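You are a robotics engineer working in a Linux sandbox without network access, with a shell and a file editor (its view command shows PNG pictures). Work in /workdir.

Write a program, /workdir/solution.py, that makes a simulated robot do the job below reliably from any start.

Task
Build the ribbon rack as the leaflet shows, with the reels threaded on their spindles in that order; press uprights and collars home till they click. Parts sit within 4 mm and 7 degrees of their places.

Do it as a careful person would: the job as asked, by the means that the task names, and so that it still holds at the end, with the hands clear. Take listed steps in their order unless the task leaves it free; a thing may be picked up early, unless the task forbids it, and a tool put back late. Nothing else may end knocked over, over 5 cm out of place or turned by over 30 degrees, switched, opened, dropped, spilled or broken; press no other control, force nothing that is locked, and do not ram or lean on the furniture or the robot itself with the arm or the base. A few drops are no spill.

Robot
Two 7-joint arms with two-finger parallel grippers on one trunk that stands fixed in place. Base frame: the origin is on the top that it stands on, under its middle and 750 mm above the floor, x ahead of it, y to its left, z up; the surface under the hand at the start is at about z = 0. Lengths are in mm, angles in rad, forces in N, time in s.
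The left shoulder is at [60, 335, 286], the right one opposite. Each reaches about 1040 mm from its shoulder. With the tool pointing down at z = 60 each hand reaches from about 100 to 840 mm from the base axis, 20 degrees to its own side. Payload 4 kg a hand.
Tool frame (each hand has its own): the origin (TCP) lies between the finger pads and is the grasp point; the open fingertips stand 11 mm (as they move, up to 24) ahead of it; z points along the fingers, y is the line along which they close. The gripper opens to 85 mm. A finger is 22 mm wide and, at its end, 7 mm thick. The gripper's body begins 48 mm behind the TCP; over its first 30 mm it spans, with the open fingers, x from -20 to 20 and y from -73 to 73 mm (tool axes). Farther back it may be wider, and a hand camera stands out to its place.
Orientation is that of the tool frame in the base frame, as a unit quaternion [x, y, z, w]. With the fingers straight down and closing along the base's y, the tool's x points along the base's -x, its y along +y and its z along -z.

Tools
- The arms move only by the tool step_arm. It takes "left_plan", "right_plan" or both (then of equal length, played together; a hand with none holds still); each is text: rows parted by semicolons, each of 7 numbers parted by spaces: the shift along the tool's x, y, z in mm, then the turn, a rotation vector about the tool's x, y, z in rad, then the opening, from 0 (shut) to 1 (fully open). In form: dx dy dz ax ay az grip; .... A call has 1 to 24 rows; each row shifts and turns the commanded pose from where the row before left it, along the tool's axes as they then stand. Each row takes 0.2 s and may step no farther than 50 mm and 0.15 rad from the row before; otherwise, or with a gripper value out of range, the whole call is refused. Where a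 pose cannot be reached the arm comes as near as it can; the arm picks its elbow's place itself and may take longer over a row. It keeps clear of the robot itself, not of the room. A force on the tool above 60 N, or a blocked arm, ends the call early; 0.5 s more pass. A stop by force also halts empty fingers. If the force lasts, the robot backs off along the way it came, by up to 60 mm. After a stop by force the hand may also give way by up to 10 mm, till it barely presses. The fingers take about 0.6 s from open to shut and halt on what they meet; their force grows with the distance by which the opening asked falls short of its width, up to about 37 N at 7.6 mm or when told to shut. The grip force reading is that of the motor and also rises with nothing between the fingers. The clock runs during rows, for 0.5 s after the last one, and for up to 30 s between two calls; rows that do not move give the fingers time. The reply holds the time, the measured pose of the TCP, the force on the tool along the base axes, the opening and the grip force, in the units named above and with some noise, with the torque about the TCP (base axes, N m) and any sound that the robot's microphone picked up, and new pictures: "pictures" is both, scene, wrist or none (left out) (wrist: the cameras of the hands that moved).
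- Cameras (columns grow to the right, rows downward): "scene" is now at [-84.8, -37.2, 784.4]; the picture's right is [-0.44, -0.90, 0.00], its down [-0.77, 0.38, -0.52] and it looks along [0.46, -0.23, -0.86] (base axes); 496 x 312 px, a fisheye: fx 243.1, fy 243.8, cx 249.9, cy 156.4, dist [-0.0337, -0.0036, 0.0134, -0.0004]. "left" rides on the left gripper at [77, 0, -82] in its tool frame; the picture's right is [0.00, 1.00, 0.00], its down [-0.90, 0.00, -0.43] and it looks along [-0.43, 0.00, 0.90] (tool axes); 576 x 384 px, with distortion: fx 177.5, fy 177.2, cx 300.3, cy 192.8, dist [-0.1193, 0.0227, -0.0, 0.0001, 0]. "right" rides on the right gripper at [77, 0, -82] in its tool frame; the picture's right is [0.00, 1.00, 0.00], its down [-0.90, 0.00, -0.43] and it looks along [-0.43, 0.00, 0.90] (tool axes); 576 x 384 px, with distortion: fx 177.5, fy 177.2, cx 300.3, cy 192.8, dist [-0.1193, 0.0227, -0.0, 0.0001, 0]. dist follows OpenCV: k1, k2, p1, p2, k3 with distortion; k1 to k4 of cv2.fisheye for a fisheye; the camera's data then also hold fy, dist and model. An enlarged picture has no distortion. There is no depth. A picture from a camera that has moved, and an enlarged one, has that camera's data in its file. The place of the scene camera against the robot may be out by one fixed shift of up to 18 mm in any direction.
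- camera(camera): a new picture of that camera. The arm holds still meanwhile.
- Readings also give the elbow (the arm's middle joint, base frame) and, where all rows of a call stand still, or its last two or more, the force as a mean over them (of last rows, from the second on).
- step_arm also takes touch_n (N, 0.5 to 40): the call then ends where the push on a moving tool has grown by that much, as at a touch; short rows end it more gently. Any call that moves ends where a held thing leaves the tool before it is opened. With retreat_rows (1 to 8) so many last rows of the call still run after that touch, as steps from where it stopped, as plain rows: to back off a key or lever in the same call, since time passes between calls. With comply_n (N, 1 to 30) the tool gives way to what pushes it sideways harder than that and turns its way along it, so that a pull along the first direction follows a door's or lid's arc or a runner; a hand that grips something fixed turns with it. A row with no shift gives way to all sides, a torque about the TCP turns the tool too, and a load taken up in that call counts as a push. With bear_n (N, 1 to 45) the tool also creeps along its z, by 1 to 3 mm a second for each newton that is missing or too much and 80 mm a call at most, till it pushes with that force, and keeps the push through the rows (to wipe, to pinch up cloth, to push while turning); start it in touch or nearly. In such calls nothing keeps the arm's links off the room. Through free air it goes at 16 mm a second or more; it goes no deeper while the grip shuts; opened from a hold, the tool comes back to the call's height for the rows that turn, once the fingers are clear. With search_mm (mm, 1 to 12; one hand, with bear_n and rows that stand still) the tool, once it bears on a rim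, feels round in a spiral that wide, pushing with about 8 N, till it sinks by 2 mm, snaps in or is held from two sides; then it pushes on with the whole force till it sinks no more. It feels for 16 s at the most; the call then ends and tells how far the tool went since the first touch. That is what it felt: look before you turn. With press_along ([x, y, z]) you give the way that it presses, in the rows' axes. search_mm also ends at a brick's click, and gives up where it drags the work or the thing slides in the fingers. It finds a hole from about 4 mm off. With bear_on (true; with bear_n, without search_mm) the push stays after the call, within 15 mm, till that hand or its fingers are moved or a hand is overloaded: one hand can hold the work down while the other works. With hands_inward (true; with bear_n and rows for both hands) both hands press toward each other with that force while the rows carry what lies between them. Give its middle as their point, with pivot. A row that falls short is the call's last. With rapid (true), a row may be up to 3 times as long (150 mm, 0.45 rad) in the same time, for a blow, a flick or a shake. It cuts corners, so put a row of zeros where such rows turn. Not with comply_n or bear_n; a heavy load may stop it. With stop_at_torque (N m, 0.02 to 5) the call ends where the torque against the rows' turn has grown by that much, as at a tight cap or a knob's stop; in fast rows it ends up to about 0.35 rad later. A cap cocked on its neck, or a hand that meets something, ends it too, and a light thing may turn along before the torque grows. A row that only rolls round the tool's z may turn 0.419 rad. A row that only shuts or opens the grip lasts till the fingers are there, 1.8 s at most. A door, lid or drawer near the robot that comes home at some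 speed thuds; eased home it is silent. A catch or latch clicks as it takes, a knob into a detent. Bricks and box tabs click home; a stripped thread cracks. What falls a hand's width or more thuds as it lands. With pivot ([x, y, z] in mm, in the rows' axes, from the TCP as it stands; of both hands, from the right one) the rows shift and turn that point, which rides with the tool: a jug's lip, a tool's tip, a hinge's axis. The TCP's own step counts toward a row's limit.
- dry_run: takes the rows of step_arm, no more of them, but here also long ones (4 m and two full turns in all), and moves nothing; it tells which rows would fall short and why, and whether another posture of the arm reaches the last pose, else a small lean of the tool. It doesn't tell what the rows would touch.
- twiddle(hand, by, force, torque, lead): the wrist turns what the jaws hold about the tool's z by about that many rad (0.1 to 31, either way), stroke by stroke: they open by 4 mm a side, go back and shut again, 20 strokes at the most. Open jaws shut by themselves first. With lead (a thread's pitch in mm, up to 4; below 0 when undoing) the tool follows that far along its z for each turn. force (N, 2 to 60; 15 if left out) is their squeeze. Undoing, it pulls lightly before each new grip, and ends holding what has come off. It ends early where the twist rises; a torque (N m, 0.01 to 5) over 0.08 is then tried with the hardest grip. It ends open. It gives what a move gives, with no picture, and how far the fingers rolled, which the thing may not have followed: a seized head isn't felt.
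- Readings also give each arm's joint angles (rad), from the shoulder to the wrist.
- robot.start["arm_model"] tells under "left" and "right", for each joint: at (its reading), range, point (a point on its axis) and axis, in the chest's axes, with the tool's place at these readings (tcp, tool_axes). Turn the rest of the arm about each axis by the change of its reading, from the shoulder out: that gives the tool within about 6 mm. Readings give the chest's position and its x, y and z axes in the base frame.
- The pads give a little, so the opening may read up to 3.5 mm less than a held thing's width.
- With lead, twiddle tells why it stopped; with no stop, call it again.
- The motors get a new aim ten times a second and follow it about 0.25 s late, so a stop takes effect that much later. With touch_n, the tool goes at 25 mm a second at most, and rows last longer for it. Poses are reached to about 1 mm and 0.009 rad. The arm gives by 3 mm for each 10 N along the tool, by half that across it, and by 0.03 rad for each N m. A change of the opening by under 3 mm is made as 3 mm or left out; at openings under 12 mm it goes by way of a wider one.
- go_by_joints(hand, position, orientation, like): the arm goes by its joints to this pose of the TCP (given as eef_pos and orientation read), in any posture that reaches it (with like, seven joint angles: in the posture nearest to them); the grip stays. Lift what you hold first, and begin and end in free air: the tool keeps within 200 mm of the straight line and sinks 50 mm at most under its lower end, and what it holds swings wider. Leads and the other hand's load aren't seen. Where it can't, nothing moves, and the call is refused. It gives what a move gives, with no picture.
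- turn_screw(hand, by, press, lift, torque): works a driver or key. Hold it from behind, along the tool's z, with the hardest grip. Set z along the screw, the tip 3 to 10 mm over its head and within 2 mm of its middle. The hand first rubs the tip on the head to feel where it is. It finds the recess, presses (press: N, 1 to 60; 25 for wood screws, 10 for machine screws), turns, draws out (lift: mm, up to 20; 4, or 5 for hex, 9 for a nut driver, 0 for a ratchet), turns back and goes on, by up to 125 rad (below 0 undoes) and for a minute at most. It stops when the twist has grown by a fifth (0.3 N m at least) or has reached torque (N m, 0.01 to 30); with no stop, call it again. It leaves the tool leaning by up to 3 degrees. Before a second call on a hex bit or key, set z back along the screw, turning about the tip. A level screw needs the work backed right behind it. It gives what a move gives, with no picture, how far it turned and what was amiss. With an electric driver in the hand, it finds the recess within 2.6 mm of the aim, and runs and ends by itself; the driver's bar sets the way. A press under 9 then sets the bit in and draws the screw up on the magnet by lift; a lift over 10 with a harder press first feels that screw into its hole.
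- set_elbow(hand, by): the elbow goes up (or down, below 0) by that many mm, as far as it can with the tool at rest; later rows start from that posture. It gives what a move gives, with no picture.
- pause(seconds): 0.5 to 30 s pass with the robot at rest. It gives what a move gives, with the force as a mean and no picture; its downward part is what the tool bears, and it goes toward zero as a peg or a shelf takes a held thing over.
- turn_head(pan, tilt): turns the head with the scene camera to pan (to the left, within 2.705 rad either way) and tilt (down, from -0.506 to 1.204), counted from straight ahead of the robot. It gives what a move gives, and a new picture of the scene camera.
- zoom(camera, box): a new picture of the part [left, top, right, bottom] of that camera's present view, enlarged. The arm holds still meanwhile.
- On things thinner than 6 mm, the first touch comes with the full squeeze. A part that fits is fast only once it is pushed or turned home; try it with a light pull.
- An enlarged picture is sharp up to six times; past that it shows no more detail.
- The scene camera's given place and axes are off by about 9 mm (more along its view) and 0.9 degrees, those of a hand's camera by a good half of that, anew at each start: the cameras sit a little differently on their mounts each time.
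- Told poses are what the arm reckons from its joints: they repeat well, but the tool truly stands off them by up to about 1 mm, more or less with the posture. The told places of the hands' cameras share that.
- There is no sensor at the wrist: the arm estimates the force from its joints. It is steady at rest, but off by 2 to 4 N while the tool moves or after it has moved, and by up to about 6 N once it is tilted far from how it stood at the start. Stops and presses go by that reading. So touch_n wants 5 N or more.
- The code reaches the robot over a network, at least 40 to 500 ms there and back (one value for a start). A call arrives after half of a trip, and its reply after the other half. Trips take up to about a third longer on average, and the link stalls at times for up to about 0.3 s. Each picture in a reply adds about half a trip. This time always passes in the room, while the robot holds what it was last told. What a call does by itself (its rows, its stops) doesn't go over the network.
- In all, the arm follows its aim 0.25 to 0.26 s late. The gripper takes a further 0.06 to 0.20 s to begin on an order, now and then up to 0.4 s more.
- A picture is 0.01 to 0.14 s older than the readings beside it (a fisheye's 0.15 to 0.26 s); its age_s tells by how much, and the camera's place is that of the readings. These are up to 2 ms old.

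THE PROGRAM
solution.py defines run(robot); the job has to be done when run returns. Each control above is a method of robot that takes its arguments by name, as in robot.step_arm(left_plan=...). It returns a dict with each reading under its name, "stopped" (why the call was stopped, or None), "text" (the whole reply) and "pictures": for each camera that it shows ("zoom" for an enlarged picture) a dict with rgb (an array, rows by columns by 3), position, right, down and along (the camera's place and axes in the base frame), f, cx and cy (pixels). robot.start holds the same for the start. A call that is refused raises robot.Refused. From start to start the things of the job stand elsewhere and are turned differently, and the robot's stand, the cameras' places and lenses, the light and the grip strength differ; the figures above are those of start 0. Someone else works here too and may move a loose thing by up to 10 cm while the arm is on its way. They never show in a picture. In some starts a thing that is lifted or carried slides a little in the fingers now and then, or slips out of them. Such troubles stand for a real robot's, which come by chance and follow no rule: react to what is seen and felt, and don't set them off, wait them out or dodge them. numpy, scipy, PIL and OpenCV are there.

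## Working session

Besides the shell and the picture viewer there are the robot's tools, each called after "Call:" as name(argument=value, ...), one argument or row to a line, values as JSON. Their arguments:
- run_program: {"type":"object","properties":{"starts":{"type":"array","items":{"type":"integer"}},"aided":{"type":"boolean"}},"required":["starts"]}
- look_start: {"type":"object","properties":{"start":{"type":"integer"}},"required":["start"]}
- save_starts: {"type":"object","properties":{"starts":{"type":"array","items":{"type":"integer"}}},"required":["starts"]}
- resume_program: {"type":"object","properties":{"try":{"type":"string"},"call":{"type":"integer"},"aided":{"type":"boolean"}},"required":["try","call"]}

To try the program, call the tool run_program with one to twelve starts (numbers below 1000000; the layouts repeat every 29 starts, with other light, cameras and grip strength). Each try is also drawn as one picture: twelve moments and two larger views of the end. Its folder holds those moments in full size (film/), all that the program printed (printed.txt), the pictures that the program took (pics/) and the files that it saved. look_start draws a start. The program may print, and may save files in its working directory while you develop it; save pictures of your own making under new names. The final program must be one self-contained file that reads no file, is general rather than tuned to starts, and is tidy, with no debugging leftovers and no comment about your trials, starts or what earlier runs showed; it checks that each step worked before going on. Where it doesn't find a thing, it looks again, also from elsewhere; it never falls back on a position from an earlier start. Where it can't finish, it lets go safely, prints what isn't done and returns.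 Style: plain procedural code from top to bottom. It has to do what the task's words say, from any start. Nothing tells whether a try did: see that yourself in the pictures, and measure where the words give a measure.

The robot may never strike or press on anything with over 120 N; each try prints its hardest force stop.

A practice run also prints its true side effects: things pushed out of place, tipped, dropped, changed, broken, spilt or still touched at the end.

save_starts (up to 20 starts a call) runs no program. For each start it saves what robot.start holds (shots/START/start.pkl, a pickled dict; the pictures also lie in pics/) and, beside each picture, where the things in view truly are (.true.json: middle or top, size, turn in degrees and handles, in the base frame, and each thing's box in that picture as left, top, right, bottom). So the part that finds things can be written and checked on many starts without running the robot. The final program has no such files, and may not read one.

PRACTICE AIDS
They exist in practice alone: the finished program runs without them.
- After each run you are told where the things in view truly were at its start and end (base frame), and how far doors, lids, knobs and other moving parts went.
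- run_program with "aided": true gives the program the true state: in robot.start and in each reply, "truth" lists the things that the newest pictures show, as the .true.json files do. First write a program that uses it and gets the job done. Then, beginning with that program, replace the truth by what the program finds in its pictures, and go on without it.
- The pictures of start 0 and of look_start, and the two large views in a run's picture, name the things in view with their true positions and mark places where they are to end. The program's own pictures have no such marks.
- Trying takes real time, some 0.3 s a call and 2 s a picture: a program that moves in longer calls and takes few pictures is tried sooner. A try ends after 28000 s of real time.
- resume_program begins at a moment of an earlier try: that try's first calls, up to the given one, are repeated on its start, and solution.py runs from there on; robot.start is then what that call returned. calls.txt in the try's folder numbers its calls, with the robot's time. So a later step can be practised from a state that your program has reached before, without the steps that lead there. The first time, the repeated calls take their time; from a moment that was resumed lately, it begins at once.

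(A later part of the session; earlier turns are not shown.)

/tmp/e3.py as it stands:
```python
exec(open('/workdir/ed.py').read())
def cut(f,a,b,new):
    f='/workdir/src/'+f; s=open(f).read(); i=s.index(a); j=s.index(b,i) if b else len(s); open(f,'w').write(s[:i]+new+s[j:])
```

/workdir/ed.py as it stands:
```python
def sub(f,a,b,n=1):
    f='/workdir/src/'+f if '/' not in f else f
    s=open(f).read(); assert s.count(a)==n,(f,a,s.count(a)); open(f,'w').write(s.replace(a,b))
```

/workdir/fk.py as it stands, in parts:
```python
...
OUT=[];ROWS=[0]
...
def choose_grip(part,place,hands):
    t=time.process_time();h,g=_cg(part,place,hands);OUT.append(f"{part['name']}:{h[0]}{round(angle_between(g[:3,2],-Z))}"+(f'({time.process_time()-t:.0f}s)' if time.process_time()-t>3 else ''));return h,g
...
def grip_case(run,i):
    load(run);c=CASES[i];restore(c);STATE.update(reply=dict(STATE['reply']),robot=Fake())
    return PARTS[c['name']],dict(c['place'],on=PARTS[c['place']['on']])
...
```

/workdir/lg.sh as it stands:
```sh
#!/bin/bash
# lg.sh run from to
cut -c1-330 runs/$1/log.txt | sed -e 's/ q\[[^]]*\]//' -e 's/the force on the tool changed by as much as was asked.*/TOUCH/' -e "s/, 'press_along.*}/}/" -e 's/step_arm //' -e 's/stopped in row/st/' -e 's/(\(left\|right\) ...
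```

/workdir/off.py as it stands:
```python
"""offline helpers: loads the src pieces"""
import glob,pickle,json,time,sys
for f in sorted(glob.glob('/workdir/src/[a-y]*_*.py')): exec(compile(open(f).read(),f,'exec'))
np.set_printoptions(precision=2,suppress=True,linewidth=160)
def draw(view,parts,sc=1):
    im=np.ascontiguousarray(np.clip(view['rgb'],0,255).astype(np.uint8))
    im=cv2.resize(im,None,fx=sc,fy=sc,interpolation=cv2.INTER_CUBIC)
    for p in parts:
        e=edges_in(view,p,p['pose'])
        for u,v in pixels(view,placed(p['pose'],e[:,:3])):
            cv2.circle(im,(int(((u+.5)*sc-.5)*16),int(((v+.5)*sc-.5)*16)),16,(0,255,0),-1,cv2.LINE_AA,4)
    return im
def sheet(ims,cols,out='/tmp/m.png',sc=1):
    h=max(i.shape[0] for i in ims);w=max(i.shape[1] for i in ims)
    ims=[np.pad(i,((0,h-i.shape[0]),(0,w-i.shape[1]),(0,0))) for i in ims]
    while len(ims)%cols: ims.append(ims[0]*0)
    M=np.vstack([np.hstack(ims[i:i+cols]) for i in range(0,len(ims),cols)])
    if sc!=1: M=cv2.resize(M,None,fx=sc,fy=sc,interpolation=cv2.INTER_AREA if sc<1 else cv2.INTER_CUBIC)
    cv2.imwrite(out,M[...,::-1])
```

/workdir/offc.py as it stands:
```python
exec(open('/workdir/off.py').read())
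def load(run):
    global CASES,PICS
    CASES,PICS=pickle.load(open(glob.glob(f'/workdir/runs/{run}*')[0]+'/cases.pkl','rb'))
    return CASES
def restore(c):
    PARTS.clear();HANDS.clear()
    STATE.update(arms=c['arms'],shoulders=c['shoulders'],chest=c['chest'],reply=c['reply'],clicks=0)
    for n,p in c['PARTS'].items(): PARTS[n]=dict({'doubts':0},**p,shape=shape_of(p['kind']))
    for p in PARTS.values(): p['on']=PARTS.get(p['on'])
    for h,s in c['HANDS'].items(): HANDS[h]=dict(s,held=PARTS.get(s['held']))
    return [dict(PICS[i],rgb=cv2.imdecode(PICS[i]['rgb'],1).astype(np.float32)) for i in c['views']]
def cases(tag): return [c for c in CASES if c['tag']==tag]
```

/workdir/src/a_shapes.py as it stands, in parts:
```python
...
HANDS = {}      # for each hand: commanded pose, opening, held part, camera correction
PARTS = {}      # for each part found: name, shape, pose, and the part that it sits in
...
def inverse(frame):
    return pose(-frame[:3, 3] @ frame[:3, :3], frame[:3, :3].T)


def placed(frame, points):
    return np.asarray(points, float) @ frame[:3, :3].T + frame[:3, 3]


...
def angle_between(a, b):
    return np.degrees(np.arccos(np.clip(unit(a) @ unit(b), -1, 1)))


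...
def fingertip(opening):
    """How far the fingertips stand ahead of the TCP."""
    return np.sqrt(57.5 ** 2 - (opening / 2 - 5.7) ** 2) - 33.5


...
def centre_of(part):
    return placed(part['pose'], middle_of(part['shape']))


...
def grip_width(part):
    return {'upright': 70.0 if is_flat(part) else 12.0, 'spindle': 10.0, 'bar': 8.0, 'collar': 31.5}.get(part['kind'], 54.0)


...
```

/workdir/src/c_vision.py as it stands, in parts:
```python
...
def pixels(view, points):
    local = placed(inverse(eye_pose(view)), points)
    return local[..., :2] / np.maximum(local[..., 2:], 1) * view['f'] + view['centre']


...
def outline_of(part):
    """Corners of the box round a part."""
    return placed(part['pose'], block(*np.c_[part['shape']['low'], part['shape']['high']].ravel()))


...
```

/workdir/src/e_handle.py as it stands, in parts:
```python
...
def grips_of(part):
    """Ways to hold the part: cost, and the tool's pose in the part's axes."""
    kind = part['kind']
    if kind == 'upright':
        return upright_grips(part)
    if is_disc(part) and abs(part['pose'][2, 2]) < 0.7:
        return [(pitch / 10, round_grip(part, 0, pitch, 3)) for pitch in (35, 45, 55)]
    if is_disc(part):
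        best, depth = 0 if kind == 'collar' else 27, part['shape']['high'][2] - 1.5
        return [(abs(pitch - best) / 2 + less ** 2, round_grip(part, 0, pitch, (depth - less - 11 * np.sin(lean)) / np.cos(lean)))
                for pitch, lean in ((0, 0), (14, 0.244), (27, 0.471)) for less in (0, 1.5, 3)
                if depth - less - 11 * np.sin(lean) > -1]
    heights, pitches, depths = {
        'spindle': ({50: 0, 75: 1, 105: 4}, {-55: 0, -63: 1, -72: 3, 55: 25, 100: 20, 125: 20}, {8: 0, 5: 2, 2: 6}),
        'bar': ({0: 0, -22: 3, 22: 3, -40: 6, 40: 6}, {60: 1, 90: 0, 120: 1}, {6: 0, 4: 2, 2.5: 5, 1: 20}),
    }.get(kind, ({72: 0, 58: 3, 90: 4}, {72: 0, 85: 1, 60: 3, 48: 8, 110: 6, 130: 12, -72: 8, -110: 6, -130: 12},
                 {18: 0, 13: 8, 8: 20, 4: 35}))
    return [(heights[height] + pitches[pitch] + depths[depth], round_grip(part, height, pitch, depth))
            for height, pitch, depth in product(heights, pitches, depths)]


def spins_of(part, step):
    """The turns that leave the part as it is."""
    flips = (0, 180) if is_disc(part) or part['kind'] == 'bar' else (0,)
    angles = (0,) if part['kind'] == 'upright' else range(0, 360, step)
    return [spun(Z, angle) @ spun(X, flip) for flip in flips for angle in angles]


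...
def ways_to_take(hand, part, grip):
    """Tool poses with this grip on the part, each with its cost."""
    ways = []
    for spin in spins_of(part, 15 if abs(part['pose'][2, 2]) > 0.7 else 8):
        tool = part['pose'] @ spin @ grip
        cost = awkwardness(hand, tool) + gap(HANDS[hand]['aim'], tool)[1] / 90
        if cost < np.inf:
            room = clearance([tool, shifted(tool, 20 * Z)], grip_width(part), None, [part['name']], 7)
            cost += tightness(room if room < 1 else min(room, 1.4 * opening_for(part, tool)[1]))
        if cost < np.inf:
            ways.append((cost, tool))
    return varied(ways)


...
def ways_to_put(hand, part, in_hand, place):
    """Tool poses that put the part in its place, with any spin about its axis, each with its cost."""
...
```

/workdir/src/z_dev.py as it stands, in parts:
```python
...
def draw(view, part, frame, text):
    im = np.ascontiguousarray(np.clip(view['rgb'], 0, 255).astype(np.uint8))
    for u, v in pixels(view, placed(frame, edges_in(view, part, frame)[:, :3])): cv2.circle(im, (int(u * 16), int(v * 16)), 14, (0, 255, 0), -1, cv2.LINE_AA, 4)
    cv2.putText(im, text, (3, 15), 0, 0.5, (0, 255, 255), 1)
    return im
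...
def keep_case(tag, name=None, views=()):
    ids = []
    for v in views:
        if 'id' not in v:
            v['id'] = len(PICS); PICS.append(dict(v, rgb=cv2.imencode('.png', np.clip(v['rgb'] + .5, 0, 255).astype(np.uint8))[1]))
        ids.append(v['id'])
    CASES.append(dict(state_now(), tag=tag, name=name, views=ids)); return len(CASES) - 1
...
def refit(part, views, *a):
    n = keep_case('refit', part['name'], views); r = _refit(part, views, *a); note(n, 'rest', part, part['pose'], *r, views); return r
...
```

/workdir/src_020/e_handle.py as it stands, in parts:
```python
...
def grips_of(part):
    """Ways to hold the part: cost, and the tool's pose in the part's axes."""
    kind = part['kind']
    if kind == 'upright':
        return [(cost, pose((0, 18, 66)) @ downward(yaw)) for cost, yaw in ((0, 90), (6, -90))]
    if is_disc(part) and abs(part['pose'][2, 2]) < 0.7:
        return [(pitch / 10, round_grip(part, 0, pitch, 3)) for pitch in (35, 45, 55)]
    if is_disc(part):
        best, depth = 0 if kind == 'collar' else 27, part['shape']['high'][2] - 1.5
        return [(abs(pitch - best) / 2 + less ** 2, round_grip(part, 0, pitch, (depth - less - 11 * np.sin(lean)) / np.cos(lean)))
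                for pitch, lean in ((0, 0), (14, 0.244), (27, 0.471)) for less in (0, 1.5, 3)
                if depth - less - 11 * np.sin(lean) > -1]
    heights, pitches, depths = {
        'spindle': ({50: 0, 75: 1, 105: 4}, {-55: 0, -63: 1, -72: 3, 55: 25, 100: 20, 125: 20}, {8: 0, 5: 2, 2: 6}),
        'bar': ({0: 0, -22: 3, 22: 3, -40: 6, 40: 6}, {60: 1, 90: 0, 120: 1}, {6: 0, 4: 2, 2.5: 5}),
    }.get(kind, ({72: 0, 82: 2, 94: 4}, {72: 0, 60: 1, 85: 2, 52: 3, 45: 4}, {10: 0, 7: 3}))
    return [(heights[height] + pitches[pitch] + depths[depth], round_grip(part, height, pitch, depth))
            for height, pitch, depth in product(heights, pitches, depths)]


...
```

```bash
cd /workdir; grep -E "fit .* bar|TROUBLE|TEST|close bar" runs/021_start10/log.txt | awk '{n=$1; gsub(/\[/,"",n); if(n+0>600) print}' | cut -c1-150; grep -E "fit .* bar|TROUBLE|TEST|close bar" runs/021_start0/log.txt | tail -8 | cut -c1-150
```

```text
[606 t1344.7] fit 163 k186 c606 rest bar 0.67 d[-0.9  0.7  0.6] r[-0.1 -0.  -0.1] at [ 643.3 -394.6   13.1]
[611 t1355.8] TROUBLE the fingers missed the bar
[634 t1397.7] fit 166 k190 c634 rest bar 0.72 d[-8.5 -5.6 -0.1] r[0.1 0.  3.5] at [ 634.8 -400.2   13. ]
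[640 t1412.8] fit 170 k196 c640 rest bar 0.79 d[ 2.7  0.9 -0. ] r[ 0.  -0.   0.1] at [ 637.4 -399.3   13. ]
[645 t1423.9] TEST DROP bar 0.2251372916183903 [ 633.6 -372.8   89.4]
[647 t1427.5] TROUBLE the bar slipped out
[663 t1452.1] fit 176 k203 c663 rest bar 0.48 d[ 2.8  1.6 -0. ] r[-0.   0.  -0.2] at [585.8 -61.1  50.6]
[663 t1452.1] fit 177 k204 c663 rest bar 0.70 d[ 7.8 -6.5  4.6] r[-0.3  0.  -0.5] at [590.8 -69.2  55.1]
[671 t1475.2] fit 178 k205 c671 rest bar 0.71 d[-0.4 -0.2  1.3] r[-0.4 -0.2 -0. ] at [ 633.9 -375.7   13.4]
[671 t1475.2] fit 179 k206 c671 close bar 0.82 d[ 1.8  1.5 -1.6] r[ 1.4  0.6 -0.7] at [ 633.9 -375.7   13.4]
[671 t1475.2] fit 180 k206 c671 close bar 0.74 d[ 1.8  1.5 -1.6] r[ 1.4  0.6 -0.7] at [ 633.9 -375.7   13.4]
[671 t1475.2] close bar True 2
[674 t1482.9] fit 181 k209 c674 rest bar 0.82 d[-0.4  1.8  1.7] r[-1.4 -0.7 -0.2] at [ 633.2 -373.8   15.6]
[679 t1494.3] TROUBLE the fingers missed the bar
[700 t1539.3] fit 187 k216 c700 rest bar 0.76 d[-0.5 -2.4 -2. ] r[1.4 0.7 0.5] at [ 632.7 -376.3   13.6]
[705 t1554.2] fit 188 k219 c705 rest bar 0.78 d[ 1.9 -1.1 -2. ] r[1.4 0.7 0.8] at [ 635.1 -374.9   13.6]
[711 t1567.4] fit 189 k220 c711 held bar 0.82 d[-1.1  0.1 -1.1] r[-0.3  0.1  0.3] at [592.3 -63.9  89.7]
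[719 t1578.9] fit 192 k223 c719 rest bar 0.58 d[-0.3 -0.2 -0. ] r[ 0.  -0.  -0.1] at [583.1 -63.4  50.3]
[719 t1578.9] TROUBLE the bar does not sit right
[741 t1626.6] fit 198 k230 c741 rest bar 0.84 d[ 0.1  7.9 -4.5] r[-0.5  0.  -0.4] at [583.5 -55.3  45.9]
[746 t1654.0] fit 199 k233 c746 rest bar 0.63 d[ -5.  -11.1  -4.2] r[-1.   0.1  0.5] at [578.6 -66.4  41.6]
[746 t1654.0] TROUBLE the bar is not where it was
[762 t1681.5] fit 205 k240 c762 rest bar 0.68 d[ 0.8 -0.7 -0. ] r[ 0.  -0.   0.2] at [584.4 -56.   45.9]
[767 t1709.6] fit 206 k243 c767 rest bar 0.61 d[ -5.1 -11.2  -4.5] r[-0.6  0.   0.2] at [578.5 -66.5  41.4]
[771 t1734.3] fit 207 k245 c771 rest bar 0.60 d[ 1.3  2.6 -1.7] r[-1.3  0.1  0. ] at [579.7 -63.9  39.7]
[771 t1734.3] TROUBLE the bar is not where it was
[788 t1766.2] fit 213 k252 c788 rest bar 0.61 d[ 1.4  0.1 -0. ] r[-0.   0.  -0.2] at [579.9 -66.3  41.4]
[788 t1766.2] fit 214 k253 c788 rest bar 0.76 d[2.2 0.1 0. ] r[ 0.  -0.  -0.3] at [580.7 -66.4  41.4]
[794 t1794.0] fit 215 k256 c794 rest bar 0.61 d[ 1.4  2.5 -2.3] r[-1.   0.1 -0.1] at [579.9 -64.   39.1]
[797 t1808.0] fit 216 k258 c797 rest bar 0.60 d[ 0.   1.1 -0. ] r[ 0.  -0.   0.7] at [579.9 -62.9  39.1]
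[797 t1808.0] TROUBLE the bar is not where it was
[643 t1318.6] fit 181 k212 c643 rest bar 0.62 d[ 0.6 -0.4 -0. ] r[-0. -0. -0.] at [509.7 -28.2  50. ]
[643 t1318.6] TROUBLE the bar does not sit right
[663 t1362.9] fit 187 k219 c663 rest bar 0.86 d[-0.2 -8.7 -2.2] r[0.6 0.1 0.3] at [508.9 -36.6  47.9]
[668 t1395.6] fit 188 k222 c668 rest bar 0.80 d[-0.1 -0.   0. ] r[ 0.   0.  -1.7] at [508.7 -36.6  47.9]
[674 t1405.6] fit 189 k223 c674 held bar 0.92 d[0.8 8.8 1.5] r[-0.2 -0.1  0.4] at [519.3 -16.4  91.2]
[677 t1408.0] fit 191 k225 c677 held bar 0.93 d[-1.2 -0.4 -1.5] r[ 1.2  0.2 -1.7] at [516.7 -25.4  87.6]
[685 t1418.4] fit 194 k228 c685 rest bar 0.90 d[ 0.8 -1.3  0. ] r[-0.  -0.   0.3] at [508.9 -29.1  49.4]
[705 t1461.0] fit 200 k235 c705 rest bar 0.68 d[-0.  -0.2 -0. ] r[ 0.  0. -0.] at [508.9 -29.3  49.4]
```

```bash
cd /workdir; cat > t21.py <<'EOF'
"""enlarged crops of given cases, with and without overlay"""
exec(open('/workdir/offc.py').read())
ims=[]
for a in sys.argv[1:]:
    run,ks=a.split(':');load(run)
    for k in ks.split(','):
        c=CASES[int(k)];V=restore(c);p=PARTS[c['name']]
        if c['tag']=='refit': p['pose'],s=refit(p,V);print(run,k,round(s,2),p['pose'][:3,3])
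        u=pixels(V[0],outline_of(p));lo=np.maximum(u.min(0)-10,0).astype(int);hi=(u.max(0)+10).astype(int)
        sc=min(780/(min(hi[0],576)-lo[0]),330/(min(hi[1],384)-lo[1]))
        for P in ([],[p]): ims.append(draw(V[0],P,sc)[int(lo[1]*sc):int(hi[1]*sc),int(lo[0]*sc):int(hi[0]*sc)])
sheet(ims,2)
EOF
python3 t21.py 021_start10:223,186,230 021_start0:212
```

```text
021_start10 223 0.58 [583.11 -63.42  50.33]
021_start10 186 0.67 [ 643.27 -394.62   13.14]Traceback (most recent call last):
  File "/workdir/t21.py", line 7, in <module>
    c=CASES[int(k)];V=restore(c);p=PARTS[c['name']]
                                   ~~~~~^^^^^^^^^^^
KeyError: 'bar'
```

View /tmp/m.png

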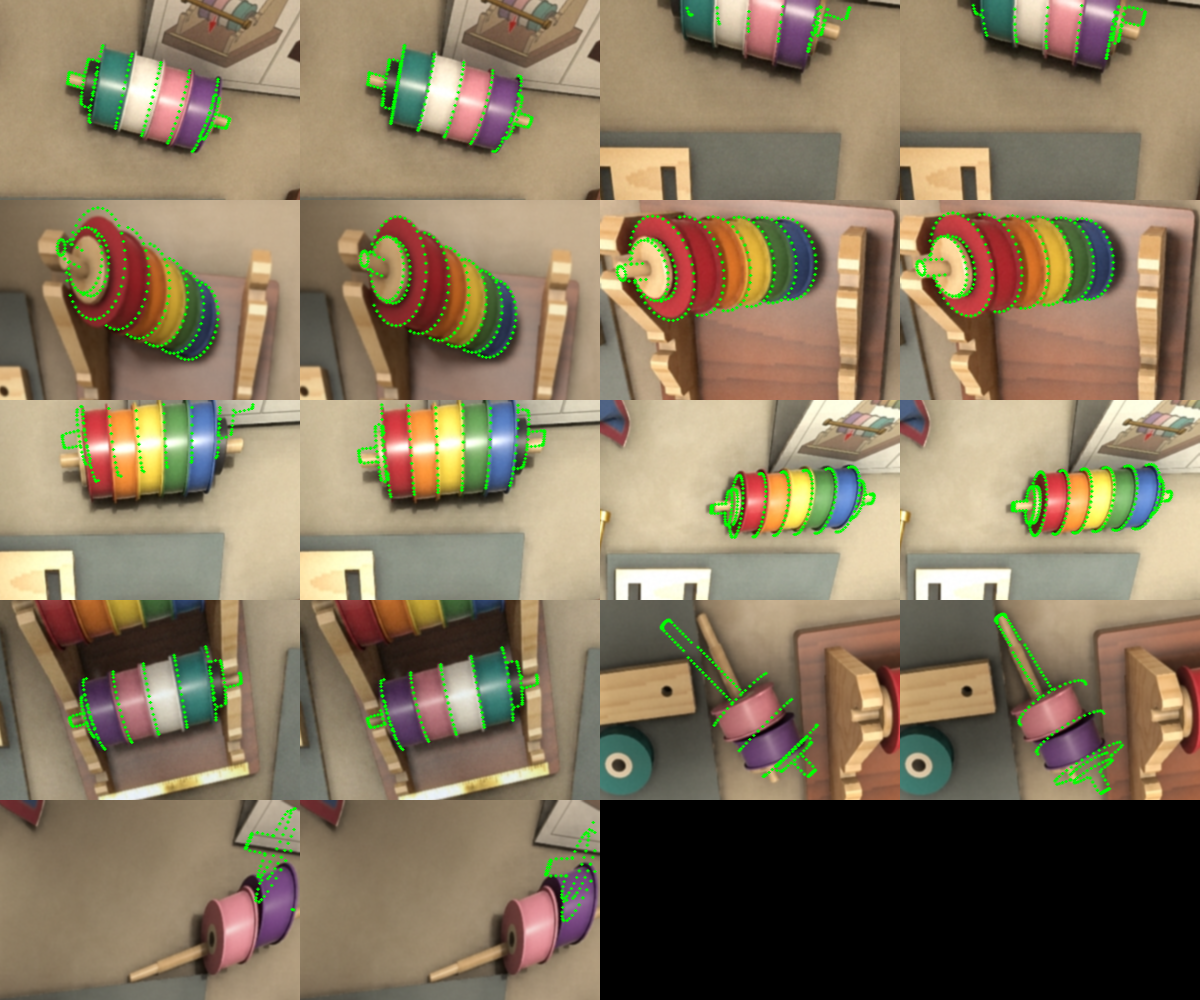

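```bash
cd /workdir; python3 t21.py 021_start10:223,186,216 021_start0:212
```

```text
021_start10 223 0.58 [583.11 -63.42  50.33]
021_start10 186 0.67 [ 643.27 -394.62   13.14]
021_start10 216 0.77 [ 632.73 -376.3    13.55]
021_start0 212 0.62 [509.71 -28.23  50.04]
```

View /tmp/m.png

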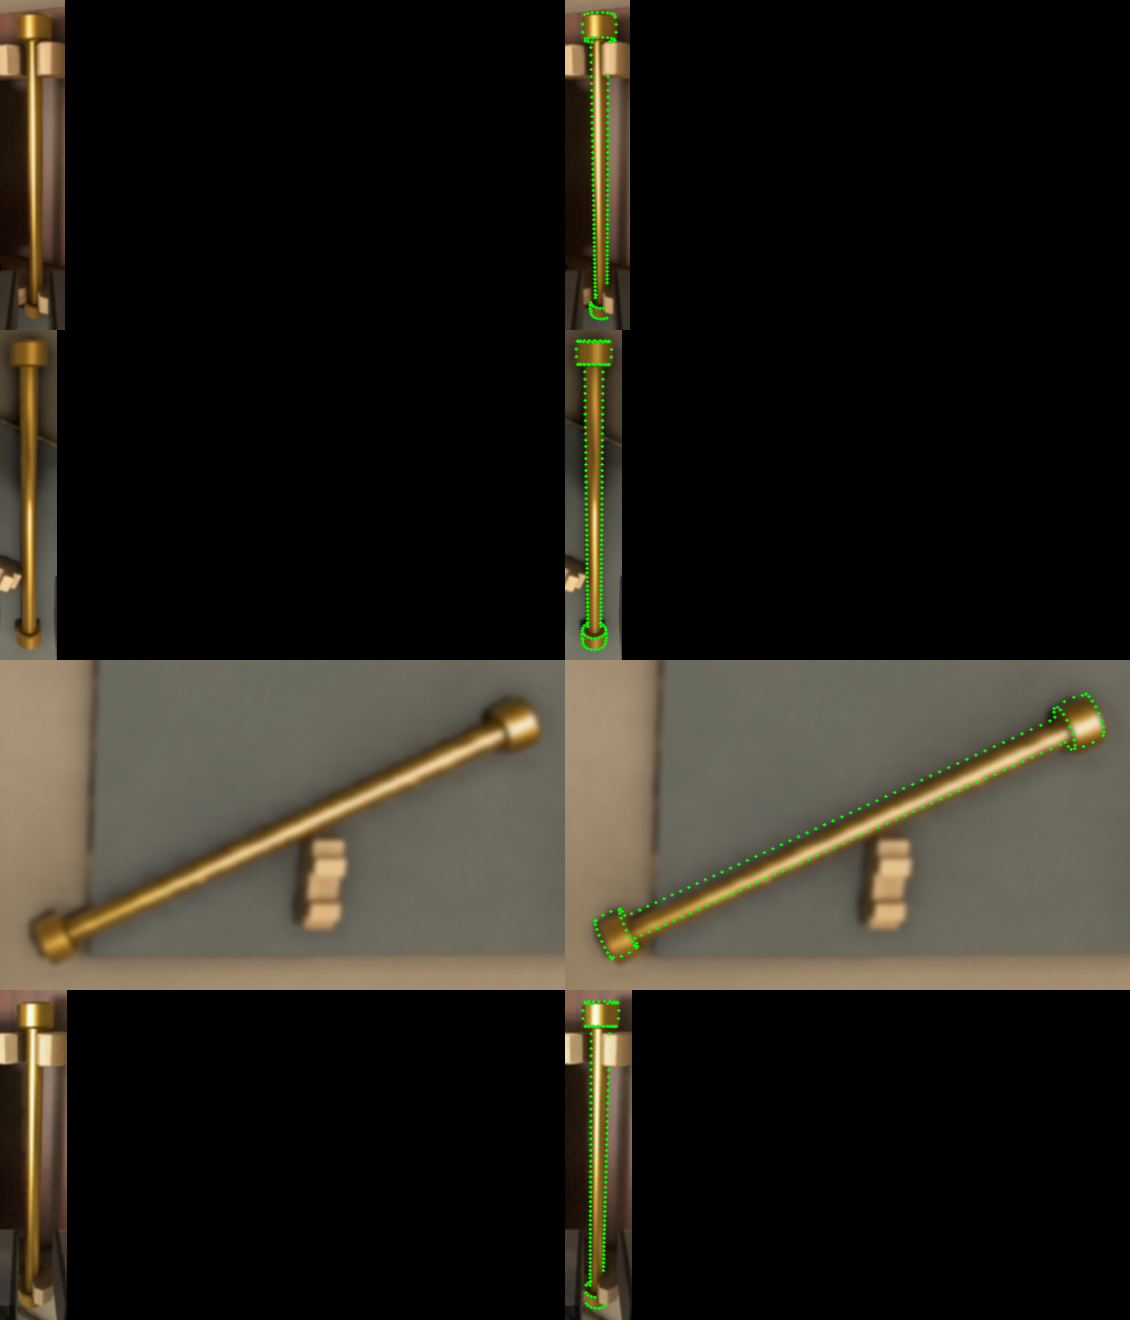

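```bash
cd /workdir; ./lg.sh 021_start10 603 612 | cut -c1-190; echo; ./lg.sh 021_start10 672 679 | cut -c1-190; echo; grep -n TROUBLE runs/021_start{3,4,8}/log.txt | grep -v "no way to get\|slipped" | cut -c1-120
```

```text
[603 t1335.6] fit 162 k184 c603 rest lower roll 0.83 d[ 0.3 -0.3 -0.2] r[-0.3  0.  -0. ] at [ 531.2 -134.    69.4]
[603 t1335.6] grip case 185 bar right pitch 90 z 0 cpu 2.5
  604 right 3r  t1341.4 p[574.1, -94.1, 123.7] e[-0.4 -0.6  0.9] F[-1.6, 1.6, 0.9] w19.7 
  605 right 12r  t1344.7 p[651.0, -396.0, 105.2] e[ 0.  -0.4 -0.1] F[-1.1, 1.2, 1.1] w19.7 
[606 t1344.7] fit 163 k186 c606 rest bar 0.67 d[-0.9  0.7  0.6] r[-0.1 -0.  -0.1] at [ 643.3 -394.6   13.1]
  607 right 2r  t1346.7 p[647.8, -395.1, 71.2] e[ 0.3 -0.4  0.2] F[0.4, 1.4, 2.1] w19.7 
  608 right 12r {'touch_n': 6.0} t1350.0 p[645.4, -394.9, 36.5] e[ 0.5 -0.3  0.5] F[-0.3, 1.3, 2.2] w19.7 
  609 right 3r  t1351.8 p[647.1, -395.0, 40.7] e[ 2.2 -0.4  4.7] F[0.9, 1.0, 6.8] w0.0 
  610 right 3r  t1354.1 p[647.0, -394.9, 40.5] e[ 2.1 -0.3  4.5] F[0.6, 1.3, 1.5] w19.9 
  611 right 4r  t1355.8 p[650.1, -394.8, 106.6] e[ 0.1 -0.   0.7] F[0.2, 1.2, 0.5] w19.9 
[611 t1355.8] TROUBLE the fingers missed the bar
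  612 right 5r  t1357.6 p[651.0, -395.6, 201.3] e[ 1.  -0.8  1.3] F[-0.9, 2.5, 1.1] w19.9 

  672 right 3r  t1480.2 p[654.8, -296.8, 200.1] e[-0.1  0.6  0.1] F[-0.1, 1.4, 2.6] w20.4 
  673 right 9r  t1482.9 p[638.6, -400.1, 105.5] e[-0.1  0.4  1. ] F[-0.4, 1.9, 2.1] w20.4 
[674 t1482.9] fit 181 k209 c674 rest bar 0.82 d[-0.4  1.8  1.7] r[-1.4 -0.7 -0.2] at [ 633.2 -373.8   15.6]
  675 right 2r  t1484.8 p[639.0, -394.3, 72.2] e[-0.3  1.1  0.3] F[-0.3, 0.4, 3.0] w20.4 
  676 right 12r {'touch_n': 6.0} t1488.1 p[641.2, -394.1, 36.8] e[-0.3  0.2 -0.2] F[-0.7, 2.0, 3.6] w20.4 
  677 right 3r  t1490.2 p[642.3, -394.2, 40.9] e[0.8 0.1 3.9] F[-0.8, 1.7, 8.3] w0.0 
  678 right 3r  t1492.7 p[642.4, -394.3, 41.0] e[ 0.9 -0.   4. ] F[-0.6, 1.9, 2.9] w19.9 
  679 right 4r  t1494.3 p[636.8, -396.6, 107.8] e[-0.3 -0.1  1. ] F[0.3, 1.4, 2.3] w19.9 
[679 t1494.3] TROUBLE the fingers missed the bar

runs/021_start3/log.txt:151:[132 t241.9] TROUBLE the upright 1 did not click
runs/021_start3/log.txt:281:[240 t420.3] TROUBLE there is no way to carry the red
runs/021_start4/log.txt:725:[651 t1267.9] TROUBLE the bar is not where it was
runs/021_start4/log.txt:753:[676 t1317.7] TROUBLE something is in the way of the bar
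runs/021_start8/log.txt:201:[171 t402.2] TROUBLE the spindle 2 is not where it was
runs/021_start8/log.txt:360:[312 t708.3] TROUBLE the fingers missed the collar 1
runs/021_start8/log.txt:544:[468 t1023.4] TROUBLE the spindle 1 is not where it was
```

```bash
cd /workdir; cat > t22.py <<'EOF'
exec(open('/workdir/fk.py').read())
p,pl=grip_case(sys.argv[1],int(sys.argv[2]))
print(centre_of(p),p['pose'][:3,2])
rows=[]
for hand in HANDS:
  for c,g in grips_of(p):
    T=ways_to_take(hand,p,g)
    if T:
        P=ways_to_put(hand,p,inverse(g),pl)
        depth=fingertip(grip_width(p))+(inverse(g)[:3,3]*Z).sum()*-1
        if P: rows.append((round(c+T[0][0]+P[0][0],1),hand[0],c,round(T[0][0],1),round(P[0][0],1),placed(g,(0,0,fingertip(grip_width(p)))).round(1).tolist(),round(angle_between(g[:3,2],-Z))))
for r in sorted(rows)[:12]: print(*r)
h,g=choose_grip(p,pl,('right','left'));print(h,placed(g,(0,0,fingertip(grip_width(p)))),OUT)
EOF
python3 t22.py 021_start10 185
```

```text
[ 644.21 -395.31   12.56] [-0.42  0.91  0.03]
36.6 r 20 0.8 15.8 [-1.0, 0.0, -0.0] 90
36.7 r 23 1.2 12.6 [-1.0, 0.0, 22.0] 90
37.8 r 23 2.2 12.6 [-1.0, 0.0, -22.0] 90
39.1 r 5 16.0 18.1 [-2.5, 0.0, -0.0] 90
39.3 r 26 2.9 10.5 [-1.0, 0.0, 40.0] 90
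39.6 r 26 3.2 10.4 [-1.0, 0.0, -40.0] 90
right [ 1.    0.07 -0.  ] ['bar:r90']
```

```bash
cd /workdir; python3 - <<'EOF'
exec(open('/tmp/e3.py').read())
sub('e_handle.py',"{6: 0, 4: 2, 2.5: 5, 1: 20}","{6: 0, 4: 2, 2.5: 5}")
sub('e_handle.py',"spins_of(part, 15 if abs(part['pose'][2, 2]) > 0.7 else 8)","spins_of(part, 15 if abs(part['pose'][2, 2]) > 0.7 else 5)")
EOF
python3 t22.py 021_start10 185; grep "grip case" runs/020_start5/log.txt | tail -2; python3 - <<'EOF'
exec(open('/workdir/offc.py').read())
load('020_start5');print([(i,c['name']) for i,c in enumerate(CASES) if c['tag']=='grip'][-8:])
EOF
./lg.sh 021_start8 303 312 | cut -c1-170;  ./lg.sh 021_start8 169 171 | cut -c1-170; ./lg.sh 021_start8 466 468 | cut -c1-170; grep "stock" runs/021_start8/log.txt | sed -e "s/'\(red\|green\|blue\|orange\|yellow\|purple\|pink\|white\|teal\|upright .\|bar\)': ([^)]*),\? \?//g" | cut -c1-260 | head -6
```

```text
[ 644.21 -395.31   12.56] [-0.42  0.91  0.03]
24.6 r 5 1.4 18.1 [-2.5, 0.0, -0.0] 90
37.3 r 8 14.4 14.9 [-2.5, 0.0, 22.0] 90
38.3 r 8 15.4 14.9 [-2.5, 0.0, -22.0] 90
48.9 r 11 25.1 12.8 [-2.5, 0.0, 40.0] 90
52.5 r 11 28.7 12.8 [-2.5, 0.0, -40.0] 90
right [ 2.5  0.  -0. ] ['bar:r90']
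[655 t1341.0] grip case 209 bar right pitch 90 z 22 cpu 2.8
[680 t1386.5] grip case 218 bar right pitch 90 z 22 cpu 2.3
[(177, 'bar'), (187, 'bar'), (194, 'bar'), (202, 'bar'), (209, 'bar'), (218, 'bar'), (220, 'bar'), (227, 'bar')]
  303 go_by_joints left 1r  t688.4 p[440.6, 559.3, 345.1] e[ 0.6 -0.7  0.1] F[1.6, -0.6, -0.9] w59.3 
  304 right 3r  t690.3 p[440.0, -559.8, 344.8] e[ 0.   0.2 -0.2] F[0.3, 0.7, 0.1] w43.7 
  305 right 14r  t694.1 p[571.0, -213.3, 344.5] e[ 0.1  0.8 -0.5] F[-1.6, 1.0, -0.2] w43.7 
  306 right 13r  t697.5 p[571.3, -213.6, 104.5] e[ 0.4  0.5 -0.1] F[-0.5, 1.2, 1.1] w43.7 
[307 t697.5] fit 95 k108 c307 rest collar 1 0.88 d[-0.3 -0.7 -0.5] r[ 0.  0. -0.] at [ 570.6 -214.9   13. ]
  308 right 2r  t699.5 p[570.1, -214.4, 68.7] e[-0.5  0.5 -0.4] F[0.2, 0.8, 0.6] w43.7 
  309 right 12r {'touch_n': 6.0} t702.8 p[570.7, -214.6, 33.9] e[ 0.1  0.3 -0.2] F[-1.3, -0.5, 0.5] w43.7 
  310 right 3r  t704.7 p[570.7, -214.5, 34.0] e[ 0.1  0.4 -0.1] F[-1.4, -0.4, 0.7] w0.0 
  311 right 3r  t706.5 p[570.7, -214.5, 34.0] e[ 0.1  0.4 -0.1] F[-1.4, -0.3, 0.3] w43.7 
  312 right 4r  t708.3 p[570.7, -214.4, 105.0] e[0.1 0.5 0.9] F[-0.2, 0.1, -0.7] w43.7 
[312 t708.3] TROUBLE the fingers missed the collar 1
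  169 left 1r  t402.2 p[477.7, -219.7, 191.3] e[ 0.1 -0.4  0.7] F[1.1, -0.3, 0.2] w54.0 
[170 t402.2] fit 55 k60 c170 held red 1.00 d[ 0.2  0.  -1.4] r[ 0.6 -1.1  0.1] at [ 478.2 -226.4  175.4]
[171 t402.2] fit 56 k61 c171 rest spindle 2 0.59 d[ 0. -0.  0.] r[-1.8  1.2  0. ] at [ 480.2 -273.8    8.3]
[171 t402.2] TROUBLE the spindle 2 is not where it was
  466 left 1r  t1023.4 p[480.2, -216.9, 190.0] e[-0.   0.9 -0.4] F[1.2, -0.8, 0.6] w52.8 
[467 t1023.4] fit 144 k168 c467 held purple 1.00 d[ 0.1 -1.5 -0. ] r[ 0.7 -2.2 -0.2] at [ 480.3 -224.1  178.1]
[468 t1023.4] fit 145 k169 c468 rest spindle 1 0.59 d[ 0. -0.  0.] r[-1.   0.3  0. ] at [ 479.9 -274.     8. ]
[468 t1023.4] TROUBLE the spindle 1 is not where it was
[85 t213.8] stock 35 LOST [] {'spindle 2': ([480.0, -215.0, 84.0], 0), 'spindle 1': ([594.0, -389.0, 15.0], 91), 'collar 1': ([571.0, -214.0, 13.0], 0), 'collar 2': ([693.0, -397.0, 10.0], 17)}
[201 t455.7] stock 81 LOST [] {'spindle 2': ([479.0, -277.0, 83.0], 3), 'spindle 1': ([594.0, -389.0, 15.0], 91), 'collar 1': ([571.0, -214.0, 13.0], 0), 'collar 2': ([693.0, -397.0, 10.0], 17)}
[343 t775.8] stock 125 LOST [] {'spindle 2': ([480.0, -275.0, 83.0], 1), 'spindle 1': ([594.0, -389.0, 15.0], 91), 'collar 2': ([693.0, -397.0, 10.0], 17), 'collar 1': ([546.0, -266.0, 15.0], 9)}
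[405 t893.1] stock 147 LOST [] {'spindle 1': ([594.0, -389.0, 15.0], 91), 'collar 2': ([693.0, -397.0, 10.0], 17), 'upper roll': ([480.0, -276.0, 83.0], 1)}
[494 t1071.5] stock 183 LOST [] {'spindle 1': ([480.0, -276.0, 83.0], 2), 'collar 2': ([693.0, -397.0, 10.0], 17), 'upper roll': ([549.0, -113.0, 118.0], 90)}
[644 t1392.2] stock 230 LOST [] {'upper roll': ([549.0, -113.0, 118.0], 90), 'lower roll': ([603.0, -218.0, 33.0], 90)}
```

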